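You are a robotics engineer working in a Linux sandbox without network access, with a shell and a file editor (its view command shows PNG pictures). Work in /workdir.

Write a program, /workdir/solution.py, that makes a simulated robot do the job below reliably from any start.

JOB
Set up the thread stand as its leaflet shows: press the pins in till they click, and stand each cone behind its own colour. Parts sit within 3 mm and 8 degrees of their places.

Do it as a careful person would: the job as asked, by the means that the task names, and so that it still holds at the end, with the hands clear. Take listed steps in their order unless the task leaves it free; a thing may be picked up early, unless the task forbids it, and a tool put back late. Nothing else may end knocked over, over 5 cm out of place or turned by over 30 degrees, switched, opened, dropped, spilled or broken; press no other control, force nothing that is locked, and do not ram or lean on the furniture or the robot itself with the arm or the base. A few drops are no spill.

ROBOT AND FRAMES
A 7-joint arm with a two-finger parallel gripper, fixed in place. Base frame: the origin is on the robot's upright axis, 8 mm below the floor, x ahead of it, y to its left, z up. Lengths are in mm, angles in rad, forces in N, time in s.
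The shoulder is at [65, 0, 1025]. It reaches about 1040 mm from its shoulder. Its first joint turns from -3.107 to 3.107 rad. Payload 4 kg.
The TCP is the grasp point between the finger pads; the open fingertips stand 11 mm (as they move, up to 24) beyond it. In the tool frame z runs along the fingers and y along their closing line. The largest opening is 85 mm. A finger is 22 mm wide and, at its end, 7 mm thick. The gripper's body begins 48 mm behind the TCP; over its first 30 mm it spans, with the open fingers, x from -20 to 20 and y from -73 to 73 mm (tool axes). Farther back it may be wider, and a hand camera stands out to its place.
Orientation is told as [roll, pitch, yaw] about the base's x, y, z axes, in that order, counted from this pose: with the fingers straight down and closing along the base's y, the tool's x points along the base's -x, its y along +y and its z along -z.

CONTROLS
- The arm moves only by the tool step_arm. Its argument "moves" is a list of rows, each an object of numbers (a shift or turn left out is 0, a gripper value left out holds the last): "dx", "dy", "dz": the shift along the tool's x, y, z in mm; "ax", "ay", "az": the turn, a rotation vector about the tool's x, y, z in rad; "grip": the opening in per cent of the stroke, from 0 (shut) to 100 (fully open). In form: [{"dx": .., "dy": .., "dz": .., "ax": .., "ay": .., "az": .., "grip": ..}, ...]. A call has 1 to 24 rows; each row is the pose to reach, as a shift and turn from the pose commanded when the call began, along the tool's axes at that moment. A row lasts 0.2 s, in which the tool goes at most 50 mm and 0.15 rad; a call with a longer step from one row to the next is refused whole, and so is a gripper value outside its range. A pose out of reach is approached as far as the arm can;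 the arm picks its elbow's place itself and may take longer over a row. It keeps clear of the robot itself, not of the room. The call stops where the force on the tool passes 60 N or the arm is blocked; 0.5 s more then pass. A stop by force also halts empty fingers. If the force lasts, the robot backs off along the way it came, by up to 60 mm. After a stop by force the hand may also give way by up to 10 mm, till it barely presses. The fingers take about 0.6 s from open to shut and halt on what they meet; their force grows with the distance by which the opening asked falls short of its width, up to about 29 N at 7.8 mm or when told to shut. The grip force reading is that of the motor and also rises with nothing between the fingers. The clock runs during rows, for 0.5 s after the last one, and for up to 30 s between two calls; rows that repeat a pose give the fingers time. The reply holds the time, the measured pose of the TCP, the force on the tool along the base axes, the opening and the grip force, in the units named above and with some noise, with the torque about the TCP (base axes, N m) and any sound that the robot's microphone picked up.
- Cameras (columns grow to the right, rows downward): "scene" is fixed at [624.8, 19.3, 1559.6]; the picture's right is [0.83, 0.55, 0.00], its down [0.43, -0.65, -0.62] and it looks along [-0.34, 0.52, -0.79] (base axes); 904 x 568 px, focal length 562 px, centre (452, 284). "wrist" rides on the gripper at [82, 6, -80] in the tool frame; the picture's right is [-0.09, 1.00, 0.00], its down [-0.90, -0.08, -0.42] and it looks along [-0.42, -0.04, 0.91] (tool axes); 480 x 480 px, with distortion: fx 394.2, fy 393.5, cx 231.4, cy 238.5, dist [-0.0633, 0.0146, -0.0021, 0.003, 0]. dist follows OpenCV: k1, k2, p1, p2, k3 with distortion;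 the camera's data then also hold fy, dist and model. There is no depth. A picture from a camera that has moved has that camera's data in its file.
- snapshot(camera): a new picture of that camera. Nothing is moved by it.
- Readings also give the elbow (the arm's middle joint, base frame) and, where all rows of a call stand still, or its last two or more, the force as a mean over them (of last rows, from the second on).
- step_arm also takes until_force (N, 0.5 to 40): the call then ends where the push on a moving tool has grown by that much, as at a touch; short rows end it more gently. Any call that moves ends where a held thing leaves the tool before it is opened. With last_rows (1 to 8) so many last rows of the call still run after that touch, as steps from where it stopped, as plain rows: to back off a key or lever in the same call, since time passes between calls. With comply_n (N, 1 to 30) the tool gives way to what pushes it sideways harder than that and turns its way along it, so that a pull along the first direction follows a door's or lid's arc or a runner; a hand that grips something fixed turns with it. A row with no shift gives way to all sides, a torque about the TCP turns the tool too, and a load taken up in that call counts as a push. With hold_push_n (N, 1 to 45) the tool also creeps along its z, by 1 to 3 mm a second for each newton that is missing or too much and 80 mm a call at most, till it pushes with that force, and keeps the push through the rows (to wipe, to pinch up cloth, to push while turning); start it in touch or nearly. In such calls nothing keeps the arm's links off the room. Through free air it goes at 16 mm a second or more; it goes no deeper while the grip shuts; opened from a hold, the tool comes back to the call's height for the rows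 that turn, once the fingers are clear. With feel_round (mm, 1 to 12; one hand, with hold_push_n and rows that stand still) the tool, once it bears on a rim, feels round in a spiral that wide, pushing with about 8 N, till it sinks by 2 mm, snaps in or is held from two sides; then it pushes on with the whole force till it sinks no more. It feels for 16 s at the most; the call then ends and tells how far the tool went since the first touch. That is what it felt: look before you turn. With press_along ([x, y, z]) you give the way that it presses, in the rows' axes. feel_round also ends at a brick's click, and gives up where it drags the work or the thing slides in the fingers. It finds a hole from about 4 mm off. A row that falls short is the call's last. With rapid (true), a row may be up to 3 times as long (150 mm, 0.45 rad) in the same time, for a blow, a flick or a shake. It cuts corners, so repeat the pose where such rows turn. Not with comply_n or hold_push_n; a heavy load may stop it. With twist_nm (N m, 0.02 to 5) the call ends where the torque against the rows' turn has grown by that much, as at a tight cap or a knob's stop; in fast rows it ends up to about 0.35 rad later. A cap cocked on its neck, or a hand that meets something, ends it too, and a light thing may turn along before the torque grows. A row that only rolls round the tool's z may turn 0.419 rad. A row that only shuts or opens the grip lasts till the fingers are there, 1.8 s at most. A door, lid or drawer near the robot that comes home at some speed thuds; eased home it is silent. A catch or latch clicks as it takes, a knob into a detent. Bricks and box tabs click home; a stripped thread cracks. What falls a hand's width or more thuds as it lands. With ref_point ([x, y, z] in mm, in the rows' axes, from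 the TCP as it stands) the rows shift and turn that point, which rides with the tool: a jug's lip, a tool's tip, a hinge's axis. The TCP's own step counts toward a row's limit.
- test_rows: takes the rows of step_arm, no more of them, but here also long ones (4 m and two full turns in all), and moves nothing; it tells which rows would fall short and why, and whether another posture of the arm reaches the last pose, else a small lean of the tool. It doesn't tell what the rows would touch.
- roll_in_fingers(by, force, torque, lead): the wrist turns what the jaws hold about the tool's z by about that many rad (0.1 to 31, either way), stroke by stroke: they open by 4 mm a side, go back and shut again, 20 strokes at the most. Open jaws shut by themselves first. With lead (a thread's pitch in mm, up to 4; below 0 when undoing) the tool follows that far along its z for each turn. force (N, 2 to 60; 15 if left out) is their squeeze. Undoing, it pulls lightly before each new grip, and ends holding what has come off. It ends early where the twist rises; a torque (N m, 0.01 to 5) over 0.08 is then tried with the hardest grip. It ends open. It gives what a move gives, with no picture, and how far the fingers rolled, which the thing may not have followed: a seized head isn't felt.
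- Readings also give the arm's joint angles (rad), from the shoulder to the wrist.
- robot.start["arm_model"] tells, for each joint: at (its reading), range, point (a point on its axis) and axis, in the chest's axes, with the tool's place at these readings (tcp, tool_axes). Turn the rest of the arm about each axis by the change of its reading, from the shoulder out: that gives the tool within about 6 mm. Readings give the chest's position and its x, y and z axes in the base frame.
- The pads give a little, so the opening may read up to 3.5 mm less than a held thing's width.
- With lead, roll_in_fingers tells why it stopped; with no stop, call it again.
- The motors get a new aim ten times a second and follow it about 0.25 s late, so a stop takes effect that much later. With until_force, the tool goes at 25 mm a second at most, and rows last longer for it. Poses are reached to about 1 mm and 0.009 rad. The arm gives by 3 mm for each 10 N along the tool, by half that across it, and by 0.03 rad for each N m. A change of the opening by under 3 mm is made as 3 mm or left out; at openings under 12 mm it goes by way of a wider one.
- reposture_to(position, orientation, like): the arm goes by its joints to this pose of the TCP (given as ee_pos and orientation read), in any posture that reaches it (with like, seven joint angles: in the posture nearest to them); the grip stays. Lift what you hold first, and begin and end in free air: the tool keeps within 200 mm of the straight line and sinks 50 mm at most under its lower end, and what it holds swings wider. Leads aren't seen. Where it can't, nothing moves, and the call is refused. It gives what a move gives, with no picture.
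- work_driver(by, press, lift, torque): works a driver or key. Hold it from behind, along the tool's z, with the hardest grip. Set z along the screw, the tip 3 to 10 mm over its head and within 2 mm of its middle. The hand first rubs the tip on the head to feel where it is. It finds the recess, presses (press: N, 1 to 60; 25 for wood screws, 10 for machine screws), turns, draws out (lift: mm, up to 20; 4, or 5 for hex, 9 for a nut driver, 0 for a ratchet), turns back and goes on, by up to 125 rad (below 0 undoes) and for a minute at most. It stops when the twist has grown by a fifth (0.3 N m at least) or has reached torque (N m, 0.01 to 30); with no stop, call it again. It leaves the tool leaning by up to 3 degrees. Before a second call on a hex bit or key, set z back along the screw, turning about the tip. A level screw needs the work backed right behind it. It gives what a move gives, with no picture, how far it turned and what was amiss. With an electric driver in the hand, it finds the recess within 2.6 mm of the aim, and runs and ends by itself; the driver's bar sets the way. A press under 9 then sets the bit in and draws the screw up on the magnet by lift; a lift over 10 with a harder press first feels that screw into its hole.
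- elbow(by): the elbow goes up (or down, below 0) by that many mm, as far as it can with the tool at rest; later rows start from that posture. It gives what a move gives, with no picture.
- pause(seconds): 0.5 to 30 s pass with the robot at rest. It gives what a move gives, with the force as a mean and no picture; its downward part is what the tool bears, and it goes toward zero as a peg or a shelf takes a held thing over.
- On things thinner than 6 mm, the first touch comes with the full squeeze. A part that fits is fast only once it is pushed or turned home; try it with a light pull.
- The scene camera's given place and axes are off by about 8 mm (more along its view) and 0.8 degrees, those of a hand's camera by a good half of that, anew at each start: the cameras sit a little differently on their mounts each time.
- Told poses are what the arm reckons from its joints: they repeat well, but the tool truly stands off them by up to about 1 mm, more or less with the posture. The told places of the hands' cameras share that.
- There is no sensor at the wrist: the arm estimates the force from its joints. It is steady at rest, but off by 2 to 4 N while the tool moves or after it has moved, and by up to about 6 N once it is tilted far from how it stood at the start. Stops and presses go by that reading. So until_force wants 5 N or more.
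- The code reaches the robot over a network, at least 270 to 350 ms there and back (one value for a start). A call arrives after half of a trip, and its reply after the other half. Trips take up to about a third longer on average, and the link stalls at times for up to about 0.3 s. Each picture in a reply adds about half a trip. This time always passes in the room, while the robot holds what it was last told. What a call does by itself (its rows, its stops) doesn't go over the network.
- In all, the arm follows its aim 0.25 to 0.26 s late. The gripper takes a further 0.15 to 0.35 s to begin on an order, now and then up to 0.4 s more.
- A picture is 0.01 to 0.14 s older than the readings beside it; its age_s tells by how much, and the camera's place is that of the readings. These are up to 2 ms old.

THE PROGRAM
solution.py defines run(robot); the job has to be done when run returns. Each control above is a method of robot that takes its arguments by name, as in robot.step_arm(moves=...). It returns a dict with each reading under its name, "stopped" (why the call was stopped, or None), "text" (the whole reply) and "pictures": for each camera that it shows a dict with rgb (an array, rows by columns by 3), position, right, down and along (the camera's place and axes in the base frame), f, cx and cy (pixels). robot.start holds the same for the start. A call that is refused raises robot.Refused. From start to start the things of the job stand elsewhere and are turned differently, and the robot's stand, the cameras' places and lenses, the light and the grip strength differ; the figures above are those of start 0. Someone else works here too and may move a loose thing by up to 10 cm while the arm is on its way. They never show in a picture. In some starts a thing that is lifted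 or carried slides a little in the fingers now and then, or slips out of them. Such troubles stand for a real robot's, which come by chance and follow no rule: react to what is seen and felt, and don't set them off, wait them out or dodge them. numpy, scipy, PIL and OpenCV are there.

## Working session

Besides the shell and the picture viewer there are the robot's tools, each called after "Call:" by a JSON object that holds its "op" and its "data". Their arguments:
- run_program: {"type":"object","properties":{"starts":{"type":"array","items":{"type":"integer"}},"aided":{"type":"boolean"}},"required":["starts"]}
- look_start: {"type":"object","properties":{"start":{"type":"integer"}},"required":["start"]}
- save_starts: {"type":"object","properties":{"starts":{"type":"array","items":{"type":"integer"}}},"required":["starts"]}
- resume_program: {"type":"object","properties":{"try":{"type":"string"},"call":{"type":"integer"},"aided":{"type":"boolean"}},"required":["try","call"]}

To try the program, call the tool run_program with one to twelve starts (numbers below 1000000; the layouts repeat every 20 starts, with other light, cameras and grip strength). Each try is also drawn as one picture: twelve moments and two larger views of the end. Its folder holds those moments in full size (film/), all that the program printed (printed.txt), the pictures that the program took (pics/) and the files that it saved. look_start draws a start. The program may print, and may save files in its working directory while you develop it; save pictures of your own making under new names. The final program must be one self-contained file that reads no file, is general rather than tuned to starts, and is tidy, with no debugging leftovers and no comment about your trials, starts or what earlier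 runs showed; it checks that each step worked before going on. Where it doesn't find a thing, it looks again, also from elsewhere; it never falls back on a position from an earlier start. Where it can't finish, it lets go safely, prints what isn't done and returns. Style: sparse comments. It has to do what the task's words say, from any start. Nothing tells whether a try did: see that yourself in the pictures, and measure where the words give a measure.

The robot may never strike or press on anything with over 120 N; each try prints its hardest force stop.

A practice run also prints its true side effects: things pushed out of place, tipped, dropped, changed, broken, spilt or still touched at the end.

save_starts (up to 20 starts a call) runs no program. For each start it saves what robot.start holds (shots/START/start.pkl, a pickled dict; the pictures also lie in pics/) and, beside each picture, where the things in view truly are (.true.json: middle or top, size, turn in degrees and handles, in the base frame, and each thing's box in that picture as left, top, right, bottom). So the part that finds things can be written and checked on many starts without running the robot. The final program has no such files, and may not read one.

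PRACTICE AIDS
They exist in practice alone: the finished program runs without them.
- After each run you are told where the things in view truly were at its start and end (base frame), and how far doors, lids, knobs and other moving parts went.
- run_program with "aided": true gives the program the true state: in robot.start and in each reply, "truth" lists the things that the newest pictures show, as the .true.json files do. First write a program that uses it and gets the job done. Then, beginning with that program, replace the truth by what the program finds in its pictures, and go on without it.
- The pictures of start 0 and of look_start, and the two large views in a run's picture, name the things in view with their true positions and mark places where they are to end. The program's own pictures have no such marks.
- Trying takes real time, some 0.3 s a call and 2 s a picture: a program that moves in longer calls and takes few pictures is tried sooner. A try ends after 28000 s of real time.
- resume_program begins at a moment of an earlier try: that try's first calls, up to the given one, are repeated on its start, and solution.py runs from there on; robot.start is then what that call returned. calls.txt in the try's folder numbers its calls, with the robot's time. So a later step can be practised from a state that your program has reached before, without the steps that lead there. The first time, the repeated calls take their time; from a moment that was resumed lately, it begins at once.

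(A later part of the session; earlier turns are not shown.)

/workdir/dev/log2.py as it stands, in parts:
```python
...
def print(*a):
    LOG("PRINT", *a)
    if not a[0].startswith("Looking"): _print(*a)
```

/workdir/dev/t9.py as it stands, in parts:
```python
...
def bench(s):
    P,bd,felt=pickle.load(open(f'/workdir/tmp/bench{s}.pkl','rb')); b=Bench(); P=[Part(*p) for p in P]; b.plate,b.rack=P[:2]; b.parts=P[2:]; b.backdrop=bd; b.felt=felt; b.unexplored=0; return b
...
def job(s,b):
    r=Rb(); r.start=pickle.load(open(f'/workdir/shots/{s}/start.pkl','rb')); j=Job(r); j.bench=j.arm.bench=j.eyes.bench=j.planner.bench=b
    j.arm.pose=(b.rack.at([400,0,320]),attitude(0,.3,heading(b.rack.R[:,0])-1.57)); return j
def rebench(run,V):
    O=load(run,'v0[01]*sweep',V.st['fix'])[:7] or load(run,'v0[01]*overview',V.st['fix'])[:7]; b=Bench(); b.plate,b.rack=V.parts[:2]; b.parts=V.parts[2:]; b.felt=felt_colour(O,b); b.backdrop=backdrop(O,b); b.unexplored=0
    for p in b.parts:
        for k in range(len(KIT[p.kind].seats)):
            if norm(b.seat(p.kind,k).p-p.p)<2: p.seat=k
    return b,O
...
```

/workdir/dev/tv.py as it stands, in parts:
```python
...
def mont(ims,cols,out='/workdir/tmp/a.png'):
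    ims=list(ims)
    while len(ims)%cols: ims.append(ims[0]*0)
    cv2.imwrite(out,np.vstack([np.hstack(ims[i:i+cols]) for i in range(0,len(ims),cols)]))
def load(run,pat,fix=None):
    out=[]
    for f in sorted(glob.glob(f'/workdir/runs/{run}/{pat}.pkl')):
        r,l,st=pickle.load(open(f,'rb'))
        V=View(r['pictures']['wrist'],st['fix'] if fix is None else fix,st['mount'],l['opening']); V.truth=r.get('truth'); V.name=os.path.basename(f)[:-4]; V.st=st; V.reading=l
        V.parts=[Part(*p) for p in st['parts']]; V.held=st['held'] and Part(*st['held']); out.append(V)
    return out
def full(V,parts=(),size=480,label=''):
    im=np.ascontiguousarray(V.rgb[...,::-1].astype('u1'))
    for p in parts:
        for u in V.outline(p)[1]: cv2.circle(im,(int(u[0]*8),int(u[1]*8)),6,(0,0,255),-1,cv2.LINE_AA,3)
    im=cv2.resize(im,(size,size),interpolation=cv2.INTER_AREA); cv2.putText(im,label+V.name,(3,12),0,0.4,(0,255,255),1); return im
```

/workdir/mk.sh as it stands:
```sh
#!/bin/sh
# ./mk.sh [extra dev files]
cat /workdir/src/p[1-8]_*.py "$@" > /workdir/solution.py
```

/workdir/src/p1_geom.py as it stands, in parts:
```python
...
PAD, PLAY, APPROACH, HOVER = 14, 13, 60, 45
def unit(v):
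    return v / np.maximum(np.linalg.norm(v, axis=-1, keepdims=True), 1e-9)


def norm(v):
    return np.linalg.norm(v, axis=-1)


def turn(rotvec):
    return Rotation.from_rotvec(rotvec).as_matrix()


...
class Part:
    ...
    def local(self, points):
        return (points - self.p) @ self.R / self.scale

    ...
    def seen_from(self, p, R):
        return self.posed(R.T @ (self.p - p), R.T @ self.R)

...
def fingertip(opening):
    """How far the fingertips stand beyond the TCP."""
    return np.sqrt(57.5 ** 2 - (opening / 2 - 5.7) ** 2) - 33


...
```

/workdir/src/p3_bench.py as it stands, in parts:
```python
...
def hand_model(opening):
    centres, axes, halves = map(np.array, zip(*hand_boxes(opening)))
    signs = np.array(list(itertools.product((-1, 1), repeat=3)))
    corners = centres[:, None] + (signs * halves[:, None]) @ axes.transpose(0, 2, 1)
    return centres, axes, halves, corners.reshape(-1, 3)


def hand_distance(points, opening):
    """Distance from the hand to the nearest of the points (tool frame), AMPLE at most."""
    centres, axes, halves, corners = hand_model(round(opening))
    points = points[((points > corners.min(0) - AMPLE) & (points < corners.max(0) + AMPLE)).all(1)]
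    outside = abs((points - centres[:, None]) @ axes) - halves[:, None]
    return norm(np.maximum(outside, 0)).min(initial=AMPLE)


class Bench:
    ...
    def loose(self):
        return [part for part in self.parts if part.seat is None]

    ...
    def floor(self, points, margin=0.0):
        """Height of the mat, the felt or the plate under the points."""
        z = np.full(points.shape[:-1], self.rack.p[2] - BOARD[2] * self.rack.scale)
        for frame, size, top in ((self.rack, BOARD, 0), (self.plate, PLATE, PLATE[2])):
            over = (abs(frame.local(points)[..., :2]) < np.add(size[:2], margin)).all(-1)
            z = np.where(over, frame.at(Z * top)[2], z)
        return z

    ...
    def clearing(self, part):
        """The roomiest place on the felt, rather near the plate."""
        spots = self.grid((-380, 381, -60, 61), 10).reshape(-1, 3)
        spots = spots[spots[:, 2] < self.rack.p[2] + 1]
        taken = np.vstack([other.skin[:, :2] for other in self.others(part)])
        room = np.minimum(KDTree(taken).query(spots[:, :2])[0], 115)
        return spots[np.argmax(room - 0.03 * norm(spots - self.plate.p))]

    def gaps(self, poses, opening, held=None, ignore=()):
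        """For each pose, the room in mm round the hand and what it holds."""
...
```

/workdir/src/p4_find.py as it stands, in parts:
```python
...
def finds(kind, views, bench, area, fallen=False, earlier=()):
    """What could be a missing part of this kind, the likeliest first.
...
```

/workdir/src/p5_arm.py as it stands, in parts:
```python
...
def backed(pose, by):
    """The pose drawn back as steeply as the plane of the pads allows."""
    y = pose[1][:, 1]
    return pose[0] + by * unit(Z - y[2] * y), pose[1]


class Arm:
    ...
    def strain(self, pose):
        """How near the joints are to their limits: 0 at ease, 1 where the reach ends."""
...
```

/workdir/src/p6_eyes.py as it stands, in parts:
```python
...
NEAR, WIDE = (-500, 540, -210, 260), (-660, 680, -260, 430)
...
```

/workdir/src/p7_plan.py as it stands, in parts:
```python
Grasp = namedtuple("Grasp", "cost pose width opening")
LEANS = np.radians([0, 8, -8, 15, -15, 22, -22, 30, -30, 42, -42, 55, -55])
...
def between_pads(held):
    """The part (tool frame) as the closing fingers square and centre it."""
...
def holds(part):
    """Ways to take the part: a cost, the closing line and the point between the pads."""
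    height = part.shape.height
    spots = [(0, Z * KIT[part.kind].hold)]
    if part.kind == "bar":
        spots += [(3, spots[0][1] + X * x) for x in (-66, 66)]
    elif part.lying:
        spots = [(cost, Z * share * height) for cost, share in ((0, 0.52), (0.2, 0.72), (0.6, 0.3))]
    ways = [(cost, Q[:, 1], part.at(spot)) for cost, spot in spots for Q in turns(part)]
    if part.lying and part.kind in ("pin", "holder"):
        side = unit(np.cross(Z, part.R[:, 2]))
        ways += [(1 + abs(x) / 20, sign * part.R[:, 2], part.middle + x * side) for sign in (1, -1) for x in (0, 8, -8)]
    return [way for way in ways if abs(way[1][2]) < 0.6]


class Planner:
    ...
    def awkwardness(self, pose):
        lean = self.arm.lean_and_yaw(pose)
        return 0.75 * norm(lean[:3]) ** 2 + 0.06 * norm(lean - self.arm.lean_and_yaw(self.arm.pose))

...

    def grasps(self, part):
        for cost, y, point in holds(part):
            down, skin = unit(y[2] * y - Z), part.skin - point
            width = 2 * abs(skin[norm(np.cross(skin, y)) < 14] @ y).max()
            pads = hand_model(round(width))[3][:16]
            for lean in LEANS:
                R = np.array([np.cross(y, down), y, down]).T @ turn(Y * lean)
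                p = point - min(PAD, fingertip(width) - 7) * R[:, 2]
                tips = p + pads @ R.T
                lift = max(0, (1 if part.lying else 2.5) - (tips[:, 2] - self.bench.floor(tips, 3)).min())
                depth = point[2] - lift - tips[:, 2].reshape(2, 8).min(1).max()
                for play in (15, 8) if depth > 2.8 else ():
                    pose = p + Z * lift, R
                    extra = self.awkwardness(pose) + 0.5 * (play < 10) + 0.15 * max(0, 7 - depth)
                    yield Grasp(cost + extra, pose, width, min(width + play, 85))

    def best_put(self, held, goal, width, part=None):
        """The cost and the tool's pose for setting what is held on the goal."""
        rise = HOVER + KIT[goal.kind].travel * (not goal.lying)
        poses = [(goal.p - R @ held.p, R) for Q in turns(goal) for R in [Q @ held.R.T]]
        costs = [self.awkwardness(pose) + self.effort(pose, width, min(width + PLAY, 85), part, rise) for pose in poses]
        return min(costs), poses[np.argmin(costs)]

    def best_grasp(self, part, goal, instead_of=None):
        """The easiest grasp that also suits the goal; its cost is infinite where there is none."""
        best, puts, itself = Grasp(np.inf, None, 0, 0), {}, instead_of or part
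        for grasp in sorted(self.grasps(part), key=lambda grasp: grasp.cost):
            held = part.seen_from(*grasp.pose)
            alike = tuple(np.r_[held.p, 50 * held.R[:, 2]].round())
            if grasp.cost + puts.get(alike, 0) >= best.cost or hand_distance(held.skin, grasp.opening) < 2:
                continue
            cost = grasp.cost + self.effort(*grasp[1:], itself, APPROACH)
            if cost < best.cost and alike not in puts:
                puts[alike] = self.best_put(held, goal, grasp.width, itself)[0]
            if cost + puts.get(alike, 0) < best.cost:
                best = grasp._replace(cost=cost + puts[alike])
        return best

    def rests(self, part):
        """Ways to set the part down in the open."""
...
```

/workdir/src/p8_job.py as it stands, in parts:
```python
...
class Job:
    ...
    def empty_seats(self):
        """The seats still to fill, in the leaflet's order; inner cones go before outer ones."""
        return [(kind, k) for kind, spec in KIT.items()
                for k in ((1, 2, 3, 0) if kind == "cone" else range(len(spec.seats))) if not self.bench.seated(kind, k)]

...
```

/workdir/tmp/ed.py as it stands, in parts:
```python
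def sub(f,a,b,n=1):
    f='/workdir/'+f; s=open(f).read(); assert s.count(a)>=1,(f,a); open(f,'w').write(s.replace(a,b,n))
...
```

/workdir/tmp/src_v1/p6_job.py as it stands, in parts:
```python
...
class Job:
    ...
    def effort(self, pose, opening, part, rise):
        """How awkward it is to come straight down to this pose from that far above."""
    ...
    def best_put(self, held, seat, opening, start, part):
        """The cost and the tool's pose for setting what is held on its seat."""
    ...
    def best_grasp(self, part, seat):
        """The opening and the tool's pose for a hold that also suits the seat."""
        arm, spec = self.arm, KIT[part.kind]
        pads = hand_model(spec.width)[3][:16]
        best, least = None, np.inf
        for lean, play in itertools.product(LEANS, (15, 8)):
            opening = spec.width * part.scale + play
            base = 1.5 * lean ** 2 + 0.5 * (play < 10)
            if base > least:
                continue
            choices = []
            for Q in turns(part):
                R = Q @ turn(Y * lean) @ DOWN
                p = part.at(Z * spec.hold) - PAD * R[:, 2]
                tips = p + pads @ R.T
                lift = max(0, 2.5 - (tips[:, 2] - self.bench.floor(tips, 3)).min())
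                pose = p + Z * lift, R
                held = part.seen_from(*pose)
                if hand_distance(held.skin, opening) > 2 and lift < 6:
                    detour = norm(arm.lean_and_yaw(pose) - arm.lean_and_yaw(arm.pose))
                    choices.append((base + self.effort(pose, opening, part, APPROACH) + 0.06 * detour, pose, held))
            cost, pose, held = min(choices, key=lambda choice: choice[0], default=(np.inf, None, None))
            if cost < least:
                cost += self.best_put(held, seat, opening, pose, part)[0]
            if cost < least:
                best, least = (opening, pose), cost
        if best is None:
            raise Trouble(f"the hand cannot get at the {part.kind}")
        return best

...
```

```bash
cd /workdir && cat src/p8_job.py; cat dev/t9.py dev/drop.py dev/d1.py dev/log.py dev/log2.py
```

```text
HOPS = [r * turn(Z * 2 * np.pi * k / n) @ X for r, n in ((0, 2), (0.9, 5), (1.8, 8)) for k in range(n)]
SUPPORTS = {"holder": "pin", "bar": "mast"}
PATIENCE = 8


class Job:
    def __init__(self, robot):
        self.bench = Bench()
        self.arm = Arm(robot, self.bench)
        self.eyes, self.planner = Eyes(self.arm), Planner(self.arm)

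    def empty_seats(self):
        """The seats still to fill, in the leaflet's order; inner cones go before outer ones."""
        return [(kind, k) for kind, spec in KIT.items()
                for k in ((1, 2, 3, 0) if kind == "cone" else range(len(spec.seats))) if not self.bench.seated(kind, k)]

    def cones_by_dot(self):
        cones = [part for part in self.bench.parts if part.kind == "cone"]
        unlike = np.reshape([np.angle(hue(cone.colour) / hue(self.eyes.dots)) ** 2 for cone in cones], (-1, 4))
        return {k: cones[i] for i, k in zip(*linear_sum_assignment(unlike))}

    def choose(self):
        """The next part and its seat: first what has fallen on the plate, then what has most room."""
        bench, (kind, k) = self.bench, self.empty_seats()[0]
        pairs = [(part, k) for part in bench.loose() if part.kind == kind]
        if kind == "cone":
            pairs = [(cone, k) for k, cone in self.cones_by_dot().items() if cone.seat is None]
        if not pairs:
            raise Trouble(f"a {kind} is missing")

        def crowding(part):
            return sum(1 / (1 + norm(part.p - other.p)) ** 2 for other in bench.parts if other is not part)

        return min(pairs, key=lambda pair: (bench.floor(pair[0].skin).max() < bench.plate.p[2] + 1,
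                                            pair[1] != k, crowding(pair[0])))

    def pick(self, part, seat):
        """Takes the part; gives the place to set it down on if it can't go straight to the seat."""
        arm, bench = self.arm, self.bench
        for _ in range(3):
            grasp, rest = self.planner.plan(part, seat)
            arm.travel(backed(grasp.pose, APPROACH), grasp.opening)
            seen = self.eyes.check_loose(part)
            shift, Q = norm(seen.middle - part.middle), seen.R @ part.R.T
            pose = seen.p + Q @ (grasp.pose[0] - part.p), Q @ grasp.pose[1]
            part.adopt(seen)
            if shift < 2.5:
                break
        arm.go(backed(pose, APPROACH - 8))
        if arm.touch(pose, 8) > 4:
            raise Trouble(f"the fingers met something on their way to the {part.kind}")
        arm.grip(0)
        if abs(arm.opening + 0.5 - grasp.width) > 1.5 + 0.06 * grasp.width:
            arm.grip(grasp.opening)
            raise Trouble(f"the fingers missed the {part.kind}")
        bench.parts.remove(part)
        bench.held = between_pads(part.seen_from(*arm.measured))
        arm.rise(45)
        return rest

    def release(self):
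        self.bench.held = None
        self.arm.grip(self.arm.opening + PLAY)
        self.arm.rise(APPROACH + 15)

    def set_down(self, rests):
        """Puts the held part down in the easiest of these ways."""
        arm = self.arm
        self.eyes.check_held(arm.snap())
        puts = [(*self.planner.best_put(arm.held, rest, arm.opening), rest) for rest in rests]
        cost, pose, rest = min(puts, key=lambda put: put[0], default=(np.inf, None, None))
        if cost == np.inf:
            rest = arm.held.carried(*arm.pose)
            rest = self.bench.rested(rest.posed(self.bench.clearing(rest) + rest.p - rest.middle, rest.R))
            pose = rest.p - arm.pose[1] @ arm.held.p, arm.pose[1]
        arm.travel(raised(pose, HOVER))
        arm.touch(raised(pose, -8), 6)
        self.bench.parts.append(self.bench.rested(rest))
        self.release()

    def line_up(self, k):
        """Holds the part over its seat and measures both; gives the tool at the mouth and at home."""
        arm, bench = self.arm, self.bench
        kind, travel = arm.held.kind, KIT[arm.held.kind].travel
        for _ in range(3):
            planned = arm.held
            cost, pose = self.planner.best_put(planned, bench.seat(kind, k), arm.opening)
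            if cost == np.inf:
                raise Trouble(f"the {kind} cannot be brought to its seat as it is held")
            hover = raised(pose, travel + HOVER)
            if kind in ("mast", "bar") or kind == "holder" and planned.R[0, 2] > 0.2:
                # Straight above it, the part would hide its seat from the camera.
                hover = min([(hover[0] + d * hover[1][:, 1], hover[1]) for d in (22, -22)], key=arm.strain)
            arm.travel(hover)
            view = arm.snap()
            load = self.eyes.check_held(view)
            held = load.seen_from(*view.tool)
            if norm(held.skin - planned.skin).max() < 5:
                break
        if not self.eyes.check_plate([view], load):
            self.eyes.seek()
            raise Trouble("the stand's base is not where it was")
        seat, support = bench.seat(kind, k), bench.seated(SUPPORTS.get(kind), k)
        mouth = seat.at(Z * travel)
        if support:
            others = bench.others(support) + [load]
            seen = search(support, [view], [0, 0, 0, 0.04, 0.04, 0], support.p, others=others)
            seen = fit(seen, [view], [0.5, 0.5, 0.15, 0.03, 0.03, 0.01], support.p, others=others, prior=support)
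            mouth = seen.top if seen.score > FAINT else support.top
        R = pose[1] @ turn(swing(held.R[:, 2], planned.R[:, 2]))
        return [(foot - R @ held.p, R) for foot in (mouth, seat.p)]

    def press_in(self, k):
        arm = self.arm
        entry, _ = self.line_up(k)
        arm.go(raised(entry, 20))
        arm.go(raised(entry, 4))
        arm.clicked = False
        arm.step([arm.pose], hold_push_n=30, feel_round=4, press_along=(-arm.pose[1][2]).tolist())
        if not arm.clicked and arm.pose[0][2] > entry[0][2] - 5:
            raise Trouble("the pin did not find its hole")
        self.release()
        if not arm.clicked:
            self.press_home(k)

    def press_home(self, k):
        """Presses a pin that stands in its hole with the shut fingertips."""
        arm, bench = self.arm, self.bench
        seat = bench.seat("pin", k)
        pin = on_seat(seat, [arm.snap()], bench.others())
        if pin.score < FAINT or pin.p[2] > seat.p[2] + 9:
            raise Trouble("the pin is not in its hole")
        bench.parts.append(pin)
        under = Part("pin", pin.scale, Z * (fingertip(0) + norm(pin.top - pin.p)), DOWN)
        _, pose = self.planner.best_put(under, seat, 0, pin)
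        arm.travel(raised(pose, 50))
        arm.go(raised(pose, 20), 0)
        arm.touch(pose, 8)
        for force in (25, 36, 45):
            if not arm.clicked:
                arm.step([arm.pose] * 12, hold_push_n=force)
        proud = arm.pose[0][2] - pose[0][2]
        arm.rise(30)
        arm.grip(30)
        if not arm.clicked and proud > 2:
            raise Trouble("the pin does not click home")
        bench.parts.remove(pin)

    def slide_on(self, k):
        """Tries the mouth at the aim, then round it; a miss shifts things, so it looks anew each time."""
        arm = self.arm
        for offset in HOPS:
            (entry, R), (home, _) = self.line_up(k)
            arm.go((entry + offset + 20 * Z, R))
            arm.go((entry + offset + 5 * Z, R))
            if arm.touch((entry + offset - 8 * Z, R), 6) < 3:
                if any(arm.touch((home + offset / 2 - 4 * Z, R), force) < 6.5 for force in (8, 12, 18)):
                    return self.release()
            arm.go((entry + offset + 15 * Z, R))
        raise Trouble(f"the {arm.held.kind} did not go onto its seat")

    def install(self, part, k):
        bench = self.bench
        rest = self.pick(part, bench.seat(part.kind, k))
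        if rest:
            return self.set_down([rest])
        if part.kind == "pin":
            self.press_in(k)
        else:
            self.slide_on(k)
        clicked = part.kind == "pin" and self.arm.clicked
        if not (clicked or self.eyes.check_seated(part.kind, k, [self.arm.snap()])):
            _, views = self.eyes.inspect(bench.seat(part.kind, k))
            if not self.eyes.check_seated(part.kind, k, views):
                raise Trouble(f"the {part.kind} does not sit in its place")
        part.adopt(bench.seat(part.kind, k))
        part.seat = k
        bench.parts.append(part)

    def review(self):
        """Looks at all that still shows of the finished stand."""
        bench = self.bench
        views = self.eyes.sweep(((-60, 0, 1), (60, 0, 1.6)))
        self.eyes.check_plate(views)
        for part in bench.parts:
            if part.kind in ("cone", "bar") and not self.eyes.check_seated(part.kind, part.seat, views):
                part.seat = None
                raise Trouble(f"the {part.kind} has left its place")

    def free_hand(self):
        """Backs off, and puts down whatever is held."""
        arm = self.arm
        arm.rise(APPROACH)
        if arm.held:
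            self.set_down(self.planner.rests(arm.held.carried(*arm.pose)))

    def assemble(self):
        self.eyes.survey()
        tries, unsure = Counter(), False
        while self.empty_seats():
            left = len(self.empty_seats())
            tries[left] += 1
            if tries[left] > PATIENCE:
                raise Trouble("too many tries")
            try:
                if unsure:
                    self.free_hand()
                    self.eyes.seek()
                    unsure = False
                self.install(*self.choose())
                if not self.empty_seats():
                    self.review()
            except Trouble as trouble:
                print(f"Looking again: {trouble}.")
                unsure = True


def run(robot):
    job = Job(robot)
    try:
        job.assemble()
        print("The thread stand is set up.")
    except (Trouble, robot.Refused) as trouble:
        with contextlib.suppress(Trouble, robot.Refused):
            job.free_hand()
        left = Counter(kind for kind, _ in job.empty_seats())
        print(f"Stopped: {trouble}. Not in place: " + ", ".join(f"{n} x {kind}" for kind, n in left.items()) + ".")
from tv import *
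def bench(s):
    P,bd,felt=pickle.load(open(f'/workdir/tmp/bench{s}.pkl','rb')); b=Bench(); P=[Part(*p) for p in P]; b.plate,b.rack=P[:2]; b.parts=P[2:]; b.backdrop=bd; b.felt=felt; b.unexplored=0; return b
class Rb: pass
def job(s,b):
    r=Rb(); r.start=pickle.load(open(f'/workdir/shots/{s}/start.pkl','rb')); j=Job(r); j.bench=j.arm.bench=j.eyes.bench=j.planner.bench=b
    j.arm.pose=(b.rack.at([400,0,320]),attitude(0,.3,heading(b.rack.R[:,0])-1.57)); return j
def rebench(run,V):
    O=load(run,'v0[01]*sweep',V.st['fix'])[:7] or load(run,'v0[01]*overview',V.st['fix'])[:7]; b=Bench(); b.plate,b.rack=V.parts[:2]; b.parts=V.parts[2:]; b.felt=felt_colour(O,b); b.backdrop=backdrop(O,b); b.unexplored=0
    for p in b.parts:
        for k in range(len(KIT[p.kind].seats)):
            if norm(b.seat(p.kind,k).p-p.p)<2: p.seat=k
    return b,O
if __name__=='__main__':
 for s in sys.argv[1:]:
    b=bench(s); j=job(s,b); A=j.arm; t=time.time(); o=[]
    for kind,k in j.empty_seats():
        try:
            part=j.choose()[0] if kind!='cone' else min((p for p in b.loose() if p.kind==kind),key=lambda p:norm(p.p-A.shoulder)); seat=b.seat(kind,k)
            g,rest=j.planner.plan(part,seat)
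        except Trouble as e: o.append(str(e)); continue
        r1=A.route(A.pose,backed(g.pose,60),g.opening); held=part.seen_from(*g.pose); b.parts.remove(part); gap=b.gaps([g.pose],g.opening)[0]
        c,p=j.planner.best_put(held,seat,g.width); r2=A.route(raised(g.pose,45),raised(p,KIT[kind].travel+45),g.width,held)
        o.append('%s L%.0f w%.0f g%.0f%s'%(kind[0],np.degrees(np.arctan2(held.R[0,2],-held.R[2,2])),g.width,gap,'' if r1 and r2 and not rest else 'XXX'))
        seat.seat=k; b.parts.append(seat); A.pose=raised(p,75)
    print(s,'%.2f'%b.rack.scale,'|'.join(o),'%.0fs'%(time.time()-t))
 for s,pat in ((4,'v01[678]*'),(7,'v02[345]*')):
    Vs=load(f'015_start{s}',pat); b,O=rebench(f'015_start{s}',Vs[0]); j=job(s,b); t=time.time()
    F=finds('pin',Vs,b,NEAR,True,O); print([(f.middle.round(),round(f.score,2),f.lying) for f in F[:3]],time.time()-t)
    b.parts.append(F[0]); g,rest=j.planner.plan(F[0],b.seat('pin',3)); print(g.cost,g.width,g.pose[1][:,2],rest and rest.p,time.time()-t)
_travel = Arm.travel
_rng = None
def travel(self, goal, opening=None):
    global _rng
    _rng = _rng or np.random.default_rng(int(abs(self.fix[3]) * 1e4) + DROP_SEED)
    h = self.held
    if h and sys._getframe(1).f_code.co_name == "line_up" and norm((goal[0] - self.pose[0])[:2]) > 60:
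        key = h.kind, sum(p.seat is not None for p in self.bench.parts)
        done = self.__dict__.setdefault("dropped", set())
        if key not in done and (done.add(key) or _rng.random() < DROP.get(h.kind, 0)):
            path = self.route(self.pose, goal, self.opening, h)[:22]
            n = int(_rng.integers(1, len(path) - 2))
            p, R = self.pose
            path = path[:n + 2]
            rows = [dict(zip(("dx", "dy", "dz", "ax", "ay", "az"), np.r_[R.T @ (q - p), rotvec(R.T @ Q)].tolist())) for q, Q in path]
            rows[n]["grip"] = (self.opening + 15) / 0.85
            self.reading = self.robot.step_arm(moves=rows); self.pose = path[-1]; self.bench.held = None
            raise Trouble(f"DROPPED {h.kind} at {self.bench.rack.local(h.carried(*self.pose).p)}")
    return _travel(self, goal, opening)
Arm.travel = travel
DROP_SEED = 0; DROP = dict(pin=.3, holder=.35, cone=.35, mast=.6, bar=.6)


import pickle, sys, time, traceback
np.set_printoptions(precision=2, suppress=True, linewidth=170)
_snap = Arm.snap
def snap(self):
    r = self.robot.snapshot(camera="wrist")
    self.count = getattr(self, "count", -1) + 1
    f = sys._getframe(1)
    while f.f_code.co_name in ("look", "<listcomp>"): f = f.f_back
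    self.truth = r.get("truth")
    b = self.bench
    st = lambda p: None if p is None else (p.kind, p.scale, p.p, p.R)
    name = f"v{self.count:03d}_{f.f_code.co_name}"
    pickle.dump((r, self.reading, dict(fix=self.fix, mount=self.mount, pose=self.pose, parts=[st(p) for p in b.others()], held=st(self.held))), open(name + ".pkl", "wb"))
    v = View(r["pictures"]["wrist"], self.fix, self.mount, self.opening)
    v.name = name
    LOG(name)
    return v
Arm.snap = snap
_log = open("log.txt", "w")
def LOG(*a):
    _log.write(" ".join(map(str, a)) + "\n"); _log.flush()
_step = Arm.step
def step(self, poses, opening=None, **o):
    try:
        return _step(self, poses, opening, **o)
    finally:
        r = self.reading
        f = sys._getframe(1); names = []
        while f and len(names) < 3: names.append(f.f_code.co_name); f = f.f_back
        LOG("  ", "<".join(names), len(poses), o or "", f"t{r['time_s']} p{r['ee_pos']} o{r['orientation']} e{self.measured[0] - self.pose[0]} F{r['contact_force']} w{r['opening']}", "j", np.array(r["joint angles"]), (r["stopped"] or "")[:90],
            {k[:25]: v for k, v in r.items() if k.startswith(("heard", "out of", "the tool went"))} or "")
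Arm.step = step
_fit = fit
def fit(part, views, sigma, *a, **k):
    r = _fit(part, views, sigma, *a, **k)
    n = sys._getframe(1).f_code.co_name
    if n not in ("settle", "finds", "<genexpr>"):
        ref = k.get("prior") or part
        LOG("     fit", n, r.kind, "score %.2f" % r.score, "mid", r.middle, "dfoot", r.p - ref.p, "dtop", r.top - ref.top, "tilt %.1f" % np.degrees(r.tilt))
    return r
def truth_near(arm, part):
    T = [t for t in getattr(arm, "truth", None) or [] if part.kind in t["name"].split()[-1]]
    if T:
        t = min(T, key=lambda t: norm(part.middle - t["centre"]))
        return f"{t['centre']} tilt {t['tilt']} yaw {t['yaw']} truth-mine {t['centre'] - part.middle}"
def say(p): return f"{p.kind} {p.middle} s{p.score:.2f} tilt {np.degrees(p.tilt):.0f} axis {p.R[:, 2]}"
def wrap(cls, name, after=None, before=None):
    old = getattr(cls, name)
    def new(self, *a, **k):
        if before: before(self, *a, **k)
        r = old(self, *a, **k)
        if after: after(self, r, *a, **k)
        return r
    setattr(cls, name, new)
_on_seat = on_seat
def on_seat(seat, views, others):
    r = _on_seat(seat, views, others)
    n = sys._getframe(1).f_code.co_name
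    if n != "seek": LOG("     fit", n, r.kind, "score %.2f" % r.score, "dmid", r.middle - seat.middle, "tilt %.1f" % np.degrees(r.tilt))
    return r
_hold = Eyes.check_held
def check_held(self, view):
    h = self.arm.held
    r = _hold(self, view)
    g = r.seen_from(*view.tool)
    LOG("  HOLD", "SLID" * (h is not self.arm.held), h.p, "->", g.p, "axis", h.R[:, 2], "->", g.R[:, 2], truth_near(self.arm, r))
    return r
Eyes.check_held = check_held
wrap(Job, "install", before=lambda s, p, k: LOG("INSTALL", p.kind, k, "cpu %.0f" % time.process_time()))
wrap(Eyes, "inspect", lambda s, r, f: LOG("  INSPECT", say(f), "=>", say(r[0]), truth_near(s.arm, r[0])))
wrap(Eyes, "enter", lambda s, r, p, v: p in s.bench.parts and LOG("  FOUND", say(p)))
wrap(Eyes, "refresh", lambda s, r, v: LOG("  MISSING", [k for k in KIT if s.bench.missing(k)]))
wrap(Planner, "plan", lambda s, r, p, seat: LOG("  PLAN", "cost %.2f w %.1f/%.1f" % (r[0].cost, r[0].width, r[0].opening), "toolz", r[0].pose[1][:, 2], "uv", s.bench.rack.local(p.middle), r[1] and "REST " + say(r[1])))
_print = print
def print(*a):
    LOG("PRINT", *a)
    if not a[0].startswith("Looking"): _print(*a)
```

```bash
cd /workdir/dev && cat tv.py && cat > t10.py <<'E'
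from t9 import *
b=bench(15); j=job(15,b); P=j.planner
for p in list(b.parts):
    if p.kind!='bar': b.parts.remove(p)
for kind,k in j.empty_seats()[:-1]:
    s=b.seat(kind,k); s.seat=k; b.parts.append(s)
bar=b.loose()[0]; print(b.rack.local(bar.middle), bar.R, b.rack.R)
seat=b.seat('bar',0)
for g in sorted(P.grasps(bar),key=lambda g:g.cost)[:70]:
    held=bar.seen_from(*g.pose)
    print('%.2f w%.0f/%.0f'%(g.cost,g.width,g.opening), 'lean %.0f'%np.degrees(np.arctan2(held.R[0,2],-held.R[2,2])), 'hd %.1f'%hand_distance(held.skin,g.opening), 'strain %.2f %.2f'%(j.arm.strain(g.pose),j.arm.strain(backed(g.pose,60))), 'gap',b.gaps([g.pose],g.opening,ignore=[bar]), 'eff %.2f'%P.effort(*g[1:],bar,60), 'put %.2f'%P.best_put(held,seat,g.width,bar)[0])
E
OMP_NUM_THREADS=1 python t10.py
```

```text
import pickle,glob,sys,os,time
for f in sorted(glob.glob('/workdir/src/p[1-8]_*.py')): exec(compile(open(f).read(),f,'exec'))
np.set_printoptions(precision=2,suppress=True,linewidth=170)
def rot_of(o): return Rotation.from_euler('xyz',o).as_matrix()@DOWN
def loadv(run,pat,fix=np.zeros(6)):
    out=[]
    for f in sorted(glob.glob(f'/workdir/runs/{run}/{pat}.pkl')):
        r,l=pickle.load(open(f,'rb')); pic=r['pictures']['wrist']; V=View(pic); R=rot_of(l['orientation'])
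        V=View(pic,fix,(R.T@(V.eye-l['ee_pos']),R.T@V.R),l['opening']); V.truth=r.get('truth'); V.name=os.path.basename(f)[:-4]; out.append(V)
    return out
def crop(V,parts,size=400,others=(),gamma=0.7,pad=14,around=None):
    px=[V.outline(p,others)[1] for p in parts]; a=np.vstack(px) if around is None else V.project(around)
    if len(a)==0: return np.zeros((size,size,3),'u1')
    c=(a.min(0)+a.max(0))/2; h=(a.max(0)-a.min(0)).max()/2+pad; k=size/2/h
    M=np.array([[k,0,size/2-k*c[0]],[0,k,size/2-k*c[1]]])
    im=cv2.warpAffine((255*(V.rgb/255)**gamma)[...,::-1].copy(),M,(size,size),flags=cv2.INTER_CUBIC).clip(0,255).astype('u1')
    for q,col in zip(px,itertools.cycle([(0,0,255),(255,255,0),(0,255,255)])):
        for u in q@M[:,:2].T+M[:,2]: cv2.circle(im,(int(u[0]*8),int(u[1]*8)),7,col,-1,cv2.LINE_AA,3)
    cv2.putText(im,'%s %.2f'%(getattr(V,'name',''),parts[0].score),(3,12),0,0.4,(0,255,255),1)
    return im
def mont(ims,cols,out='/workdir/tmp/a.png'):
    ims=list(ims)
    while len(ims)%cols: ims.append(ims[0]*0)
    cv2.imwrite(out,np.vstack([np.hstack(ims[i:i+cols]) for i in range(0,len(ims),cols)]))
def load(run,pat,fix=None):
    out=[]
    for f in sorted(glob.glob(f'/workdir/runs/{run}/{pat}.pkl')):
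        r,l,st=pickle.load(open(f,'rb'))
        V=View(r['pictures']['wrist'],st['fix'] if fix is None else fix,st['mount'],l['opening']); V.truth=r.get('truth'); V.name=os.path.basename(f)[:-4]; V.st=st; V.reading=l
        V.parts=[Part(*p) for p in st['parts']]; V.held=st['held'] and Part(*st['held']); out.append(V)
    return out
def full(V,parts=(),size=480,label=''):
    im=np.ascontiguousarray(V.rgb[...,::-1].astype('u1'))
    for p in parts:
        for u in V.outline(p)[1]: cv2.circle(im,(int(u[0]*8),int(u[1]*8)),6,(0,0,255),-1,cv2.LINE_AA,3)
    im=cv2.resize(im,(size,size),interpolation=cv2.INTER_AREA); cv2.putText(im,label+V.name,(3,12),0,0.4,(0,255,255),1); return im
[454.18 -65.22   5.33] [[ 0.53 -0.85 -0.02]
 [ 0.85  0.53  0.01]
 [ 0.   -0.02  1.  ]] [[ 0.77  0.63 -0.  ]
 [-0.63  0.77  0.  ]
 [ 0.    0.    1.  ]]
0.02 w17/32 lean -0 hd 7.6 strain 0.00 0.00 gap [-16.89] eff inf put 2.23
0.03 w17/32 lean 8 hd 7.6 strain 0.37 0.00 gap [-16.93] eff inf put 2.05
0.04 w17/32 lean -8 hd 7.6 strain 0.00 0.00 gap [-16.93] eff inf put 2.07
0.06 w17/32 lean 15 hd 7.6 strain 0.76 0.33 gap [-17.01] eff inf put 2.08
0.09 w17/32 lean -15 hd 7.6 strain 0.00 0.00 gap [-17.01] eff inf put 2.11
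0.12 w17/32 lean 22 hd 7.6 strain 0.91 0.61 gap [-17.15] eff inf put 2.30
0.15 w17/32 lean -22 hd 7.6 strain 0.00 0.00 gap [-17.15] eff inf put 2.33
0.18 w17/32 lean 0 hd 7.6 strain 0.70 0.69 gap [-16.89] eff inf put 2.23
0.20 w17/32 lean -8 hd 7.6 strain 0.37 0.44 gap [-16.93] eff inf put 2.05
0.20 w17/32 lean 8 hd 7.6 strain 0.87 0.85 gap [-16.93] eff inf put 2.07
0.22 w17/32 lean 30 hd 7.6 strain 0.95 0.60 gap [-17.36] eff inf put 2.38
0.23 w17/32 lean -15 hd 7.6 strain 0.76 0.33 gap [-17.01] eff inf put 2.08
0.24 w17/32 lean 15 hd 7.6 strain 0.96 0.93 gap [-17.01] eff inf put 2.11
0.26 w17/32 lean -30 hd 7.6 strain 0.00 0.00 gap [-17.36] eff inf put 2.39
0.29 w17/32 lean -22 hd 7.6 strain 0.91 0.61 gap [-17.15] eff inf put 2.30
0.30 w17/32 lean 22 hd 7.6 strain 1.01 0.98 gap [-17.15] eff inf put 2.33
0.39 w17/32 lean -30 hd 7.6 strain 0.95 0.60 gap [-17.36] eff inf put 2.38
0.39 w17/32 lean 30 hd 7.6 strain 1.04 1.01 gap [-17.36] eff inf put 2.39
0.43 w17/32 lean 42 hd 7.5 strain 1.45 1.05 gap [-17.78] eff inf put 2.57
0.47 w17/32 lean -42 hd 7.5 strain 0.37 0.50 gap [-17.78] eff inf put 2.59
0.52 w17/25 lean -0 hd 4.1 strain 0.00 0.00 gap [-18.69] eff inf put 2.23
0.53 w17/25 lean 8 hd 4.1 strain 0.37 0.00 gap [-6.46] eff inf put 2.05
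0.54 w17/25 lean -8 hd 4.1 strain 0.00 0.00 gap [-18.71] eff inf put 2.07
0.56 w17/25 lean 15 hd 4.1 strain 0.76 0.33 gap [4.03] eff 2.67 put 2.08
0.59 w17/32 lean -42 hd 7.5 strain 1.30 1.05 gap [-17.78] eff inf put 2.57
0.59 w17/25 lean -15 hd 4.1 strain 0.00 0.00 gap [-18.74] eff inf put 2.11
0.60 w17/32 lean 42 hd 7.5 strain 1.04 1.00 gap [-17.78] eff inf put 2.59
0.62 w17/25 lean 22 hd 4.1 strain 0.91 0.61 gap [7.38] eff 1.87 put 2.30
0.65 w17/25 lean -22 hd 4.1 strain 0.00 0.00 gap [-18.79] eff inf put 2.33
0.68 w17/25 lean 0 hd 4.1 strain 0.70 0.69 gap [-18.69] eff inf put 2.23
0.70 w17/25 lean -8 hd 4.1 strain 0.37 0.44 gap [-6.46] eff inf put 2.05
0.70 w17/25 lean 8 hd 4.1 strain 0.87 0.85 gap [-18.71] eff inf put 2.07
0.72 w17/25 lean 30 hd 4.1 strain 0.95 0.60 gap [7.34] eff 1.93 put 2.38
0.73 w17/32 lean 55 hd 7.5 strain 1.37 1.57 gap [-18.36] eff inf put 2.71
0.73 w17/25 lean -15 hd 4.1 strain 0.76 0.33 gap [4.03] eff 2.67 put 2.08
0.74 w17/25 lean 15 hd 4.1 strain 0.96 0.93 gap [-18.74] eff inf put 2.11
0.76 w17/25 lean -30 hd 4.1 strain 0.00 0.00 gap [7.34] eff 1.04 put 2.39
0.77 w17/32 lean -55 hd 7.5 strain 1.69 1.85 gap [-94.71] eff inf put 2.68
0.79 w17/25 lean -22 hd 4.1 strain 0.91 0.61 gap [7.38] eff 1.87 put 2.30
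0.80 w17/25 lean 22 hd 4.1 strain 1.01 0.98 gap [-18.79] eff inf put 2.33
0.88 w17/32 lean -55 hd 7.5 strain 1.33 1.22 gap [-65.03] eff inf put 2.69
0.89 w17/25 lean -30 hd 4.1 strain 0.95 0.60 gap [7.34] eff 1.93 put 2.38
0.89 w17/32 lean 55 hd 7.5 strain 1.69 1.85 gap [-18.36] eff inf put 2.70
0.89 w17/25 lean 30 hd 4.1 strain 1.04 1.01 gap [7.34] eff inf put 2.39
0.93 w17/25 lean 42 hd 4.0 strain 1.45 1.05 gap [6.25] eff inf put 2.57
0.97 w17/25 lean -42 hd 4.0 strain 0.37 0.50 gap [0.] eff inf put 2.59
1.09 w17/25 lean -42 hd 4.0 strain 1.30 1.05 gap [6.25] eff inf put 2.57
1.10 w17/25 lean 42 hd 4.0 strain 1.04 1.00 gap [6.25] eff inf put 2.59
1.23 w17/25 lean 55 hd 4.0 strain 1.37 1.57 gap [3.76] eff inf put 2.71
1.27 w17/25 lean -55 hd 4.0 strain 1.69 1.85 gap [-94.71] eff inf put 2.68
1.38 w17/25 lean -55 hd 4.0 strain 1.33 1.22 gap [-65.03] eff inf put 2.69
1.39 w17/25 lean 55 hd 4.0 strain 1.69 1.85 gap [3.76] eff inf put 2.70
3.02 w13/28 lean -0 hd 7.5 strain 0.13 0.00 gap [5.47] eff 1.44 put 0.10
3.03 w13/28 lean 8 hd 7.5 strain 0.62 0.14 gap [11.71] eff 0.65 put 0.11
3.04 w13/28 lean -8 hd 7.5 strain 0.00 0.00 gap [6.88] eff 0.92 put 0.11
3.06 w13/28 lean 15 hd 7.4 strain 0.91 0.47 gap [11.65] eff 1.09 put 0.15
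3.06 w13/28 lean 15 hd 7.4 strain 0.53 0.13 gap [-11.12] eff inf put 0.15
3.09 w13/28 lean -15 hd 7.4 strain 0.00 0.00 gap [7.68] eff 0.70 put 0.15
3.12 w13/28 lean 22 hd 7.4 strain 0.87 0.62 gap [11.56] eff 1.02 put 0.21
3.15 w13/28 lean -22 hd 7.4 strain 0.00 0.00 gap [8.04] eff 0.61 put 0.21
3.18 w13/28 lean 0 hd 7.5 strain 0.58 0.58 gap [5.47] eff 1.77 put 0.10
3.20 w13/28 lean -8 hd 7.5 strain 0.62 0.24 gap [11.71] eff 0.65 put 0.11
3.20 w13/28 lean 8 hd 7.5 strain 0.81 0.77 gap [6.88] eff 1.58 put 0.11
3.20 w13/28 lean 8 hd 7.4 strain 0.05 0.00 gap [-0.54] eff inf put 0.11
3.22 w13/28 lean 30 hd 7.4 strain 1.03 0.52 gap [11.41] eff inf put 0.30
3.23 w13/28 lean -15 hd 7.4 strain 0.91 0.47 gap [11.65] eff 1.09 put 0.15
3.23 w13/28 lean -15 hd 7.4 strain 0.53 0.30 gap [-11.12] eff inf put 0.15
3.24 w13/28 lean 15 hd 7.4 strain 0.93 0.88 gap [7.68] eff 1.56 put 0.15
3.26 w13/28 lean -30 hd 7.4 strain 0.00 0.00 gap [7.93] eff 0.64 put 0.31
3.29 w13/28 lean -22 hd 7.4 strain 0.87 0.62 gap [11.56] eff 1.02 put 0.21
```

```bash
cd /workdir && cat tmp/ed.py && python - <<'E'
import sys; sys.path.insert(0,'/workdir/tmp')
p='/workdir/src/p7_plan.py'; s=open(p).read()
s=s.replace("spots += [(3, spots[0][1] + X * x) for x in (-66, 66)]","spots += [(8, spots[0][1] + X * x) for x in (-66, 66)]")
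a=s.index("            pads = hand_model(round(width))"); b=s.index("    def best_put")
s=s[:a]+'''            for lean, play in itertools.product(LEANS, (15, 8)):
                R = np.array([np.cross(y, down), y, down]).T @ turn(Y * lean)
                p, opening = point - min(PAD, fingertip(width) - 7) * R[:, 2], min(width + play, 85)
                tips = p + np.array([hand_model(round(w))[3][:16] for w in (width, opening)]) @ R.T
                lift = max(0, (1 if part.lying else 2.5) - (tips[..., 2] - self.bench.floor(tips, 3)).min())
                depth = point[2] - lift - tips[0, :, 2].reshape(2, 8).min(1).max()
                if depth > 2.8:
                    pose = p + Z * lift, R
                    extra = self.awkwardness(pose) + 0.5 * (play < 10) + 0.15 * max(0, 7 - depth)
                    yield Grasp(cost + extra, pose, width, opening)

'''+s[b:]
open(p,'w').write(s)
E
cd dev && cat > t10.py <<'E'
from t9 import *
s,pat=4,'v01[678]*'
Vs=load(f'015_start{s}',pat); b,O=rebench(f'015_start{s}',Vs[0]); j=job(s,b); P=j.planner
F=finds('pin',Vs,b,NEAR,True,O); pin=F[0]; b.parts.append(pin)
print(b.rack.local(pin.p),b.rack.local(pin.top))
bd=b.rack.local(b.backdrop); m=(bd[:,2]<-3)&(abs(bd[:,0]-b.rack.local(pin.middle)[0])<80); print(bd[m][:,:2].T.round())
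seat=b.seat('pin',3)
n=0
for g in sorted(P.grasps(pin),key=lambda g:g.cost):
    held=pin.seen_from(*g.pose); e=P.effort(*g[1:],pin,60)
    st=max(j.arm.strain(g.pose),j.arm.strain(backed(g.pose,60))); gap=b.gaps([g.pose],g.opening,ignore=[pin])[0]
    if st<1.2 and gap>0 and n<25:
      n+=1;print('%.2f w%.0f/%.0f'%(g.cost,g.width,g.opening), g.pose[1][:,2]@b.rack.R, 'hd %.1f'%hand_distance(held.skin,g.opening), 'strain %.2f'%st, 'gap %.1f'%gap, 'eff %.2f'%e, 'put %.2f'%P.best_put(held,seat,g.width,pin)[0])
print(b.rack.local(b.clearing(pin)))
for r in P.rests(pin): print(r.R[:,2]@b.rack.R, P.best_grasp(r,seat,pin).cost, P.best_grasp(pin,r).cost)
mont([full(V,[pin]) for V in Vs],3)
E
OMP_NUM_THREADS=1 python t10.py
```

```text
def sub(f,a,b,n=1):
    f='/workdir/'+f; s=open(f).read(); assert s.count(a)>=1,(f,a); open(f,'w').write(s.replace(a,b,n))
def span(f,a,b,new):
    f='/workdir/'+f; s=open(f).read(); i=s.index(a); j=s.index(b,i) if b else len(s); open(f,'w').write(s[:i]+new+s[j:])
[ -9.58 264.72   3.52] [-77.45 223.31  -5.33]
[[-122. -114. -106.  -98.  -90.  -82.  -74.  -66.  -58.  -50.  -42.  -34.  -26.  -18.  -10.   -2.    6.   14.   22.   30.]
 [ 288.  288.  288.  292.  290.  288.  288.  286.  284.  282.  280.  278.  276.  274.  274.  272.  270.  268.  266.  262.]]
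[320.   0.   0.]
[1. 0. 0.] 3.7197105870595326 inf
[0.71 0.71 0.  ] inf inf
[0. 1. 0.] 4.912966437050501 inf
[-0.71  0.71  0.  ] 4.624867385816604 inf
[-1.  0.  0.] 3.5418265971114753 inf
[-0.71 -0.71  0.  ] 4.013995606836388 inf
[-0. -1.  0.] inf inf
[ 0.71 -0.71  0.  ] 3.6300919056187233 inf
```

View /workdir/tmp/a.png

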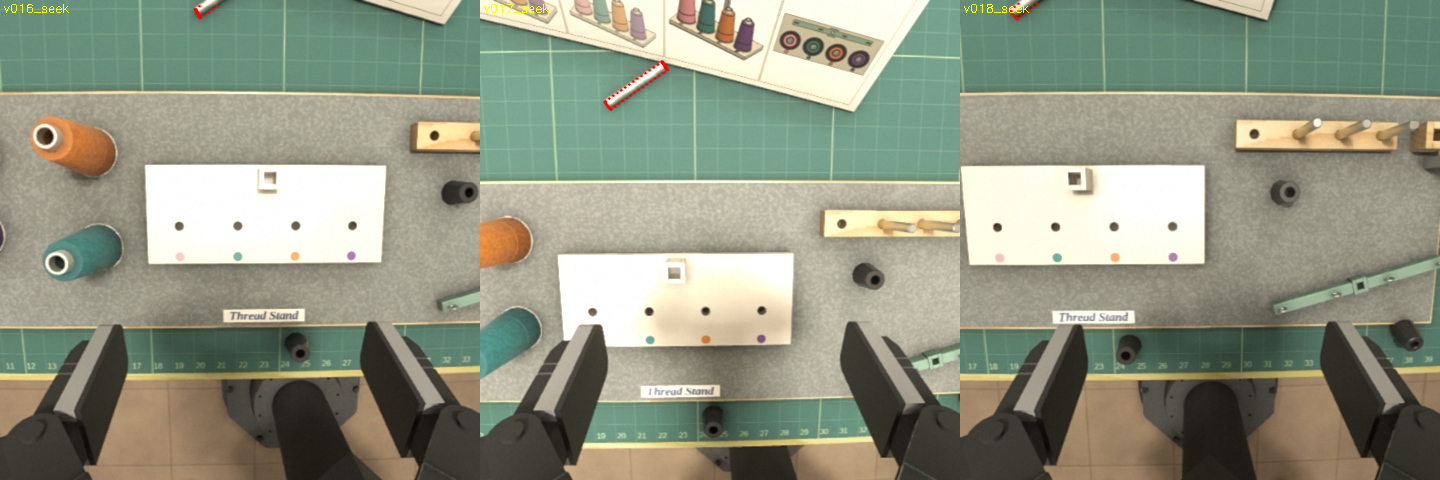

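```bash
cd /workdir && python - <<'E'
import sys; sys.path.insert(0,'/workdir/tmp')
from ed import *
span('src/p7_plan.py',"    def grasps(self, part):","    def best_put",'''    def grasps(self, part):
        """Grasps that keep the pads off the floor; a lying rod may be met askew, as the pads square it."""
        skews = (0, 0.35, -0.35, 0.7, -0.7) if part.lying and part.kind in ("pin", "mast") else (0,)
        for (cost, square_on, point), skew in itertools.product(holds(part), skews):
            skin, y = part.skin - point, turn(Z * skew) @ square_on
            width = 2 * abs(skin[norm(np.cross(skin, square_on)) < 14] @ square_on).max()
            down, span = unit(y[2] * y - Z), (width + 22 * abs(np.sin(skew))) / np.cos(skew)
            for lean, play in itertools.product(LEANS, (15, 8)):
                R = np.array([np.cross(y, down), y, down]).T @ turn(Y * lean)
                p, opening = point - min(PAD, fingertip(width) - 7) * R[:, 2], min(span + play, 85)
                tips = p + np.array([hand_model(round(w))[3][:16] for w in (width, opening)]) @ R.T
                lift = max(0, (1 if part.lying else 2.5) - (tips[..., 2] - self.bench.floor(tips, 3)).min())
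                depth = point[2] - lift - tips[0, :, 2].reshape(2, 8).min(1).max()
                if depth > 2.8:
                    pose = p + Z * lift, R
                    extra = self.awkwardness(pose) + 0.5 * (play < 10) + 0.15 * max(0, 7 - depth) + 6 * abs(skew)
                    yield Grasp(cost + extra, pose, width, opening)

''')
sub('src/p7_plan.py','''            held = part.seen_from(*grasp.pose)
            alike''','''            met = part.seen_from(*grasp.pose)
            held = between_pads(met)
            alike''')
sub('src/p7_plan.py',"hand_distance(held.skin, grasp.opening) < 2","hand_distance(met.skin, grasp.opening) < 2")
sub('src/p7_plan.py','''        for grasp in sorted(self.grasps(part), key=lambda grasp: grasp.cost):
''','''        for grasp in sorted(self.grasps(part), key=lambda grasp: grasp.cost):
            if grasp.cost >= best.cost:
                break
''')
E
cd dev; OMP_NUM_THREADS=1 python t9.py 3 11 15
```

```text
3 0.98 p L8 w10 g15|p L8 w10 g15|p L8 w10 g16|p L-8 w10 g12|h L-8 w26 g12|h L-8 w26 g22|h L0 w26 g10|h L-22 w27 g8|c L-1 w42 g30|c L14 w42 g30|c L15 w42 g30|c L22 w40 g30|m L0 w12 g30|b L-0 w18 g16 9s
11 0.94 p L8 w9 g14|p L8 w9 g16|p L8 w9 g15|p L8 w9 g15|h L-8 w26 g17|h L8 w26 g14|h L0 w26 g14|h L31 w26 g16|c L0 w39 g20|c L7 w40 g30|c L8 w40 g17|c L15 w39 g30|m L0 w11 g30|b L8 w17 g13 9s
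15 0.93 p L8 w9 g15|p L8 w9 g15|p L8 w9 g15|p L-30 w9 g11|h L0 w26 g18|h L8 w25 g19|h L0 w26 g13|h L20 w25 g12|c L1 w39 g24|c L8 w39 g30|c L8 w39 g30|c L30 w39 g30|m L-0 w11 g30|b L-0 w17 g10 10s
[(array([447., 752., 745.]), np.float64(0.52), np.True_), (array([646., 630., 744.]), np.float64(0.51), np.True_), (array([240., 618., 800.]), np.float64(0.26), np.False_)] 4.874999761581421
8.072765728631941 9.355604699948255 [ 0.73  0.37 -0.57] None 7.660737752914429
[(array([393., 370., 756.]), np.float64(0.57), np.True_), (array([522., 605., 781.]), np.float64(0.46), np.False_), (array([257., 518., 807.]), np.float64(0.37), np.False_)] 5.158407688140869
3.543827425320548 9.937320313518969 [-0.67  0.02 -0.74] None 9.191320180892944
```

```bash
cd /workdir && python - <<'E'
import sys; sys.path.insert(0,'/workdir/tmp')
from ed import *
sub('src/p8_job.py',"abs(arm.opening + 0.5 - grasp.width) > 1.5 + 0.06 * grasp.width","abs(arm.opening - grasp.width) > 1.5 + 0.1 * grasp.width")
E
./mk.sh dev/log.py dev/log2.py; python -c "import solution" && rm -f log.txt; cat tmp/st.py tmp/lg.py dev/u3.py
```

```text
import sys,re,glob,collections,numpy as np
D=collections.defaultdict(list)
for run in sys.argv[1:]:
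  for f in sorted(glob.glob(f'/workdir/runs/{run}/log.txt')):
    t=open(f).read(); n=f.split('/')[-2]
    for a,k,s in re.findall(r'fit (\w+) (\w+) score (\S+)',t): D[a,k].append(float(s))
    B=t.split('INSTALL ')[1:]
    print(n,' '.join(b[0]+str(len(re.findall(r"touch<slide_on.*'until_force': 6",b)) or '')+'S'*b.count('SLID')+'!'*b.count('PRINT')+('?' if b[0]=='p' and 'snap' not in b else '') for b in B))
print('; '.join('%s %s %.2f/%.2f'%(a[:7],k[:4],min(v),np.median(v)) for (a,k),v in sorted(D.items())))
import sys,re
# compact log viewer: lg.py run from to
L=open(f'/workdir/runs/{sys.argv[1]}/log.txt').read().split('\n')
a=int(sys.argv[2]) if len(sys.argv)>2 else 0; b=int(sys.argv[3]) if len(sys.argv)>3 else a
n=-1
for l in L:
    if l.startswith('INSTALL'): n+=1
    if a<=n<=b:
        l=re.sub(r' j \[[^\]]*\]','',l)
        l=re.sub(r'np.float64\(([^)]*)\)',r'\1',l).replace('array(','(').replace('follow<','').replace(', ',',')
        l=re.sub(r' +',' ',l).replace('[ ','[')
        l=re.sub(r' o\[[^\]]*\]','',l) if 'travel' not in l else l
        l=re.sub(r"'press_along': \[[^\]]*\]",'',l)
        l=re.sub(r"the push on the tool.*?(\{|$)",r'STOP \1',l)
        print(l[:230])
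from tv import *
Vs=[V for a in sys.argv[3:] for V in load(*a.split(':'))]
mont([full(V,size=int(sys.argv[2])) for V in Vs],int(sys.argv[1]))
```

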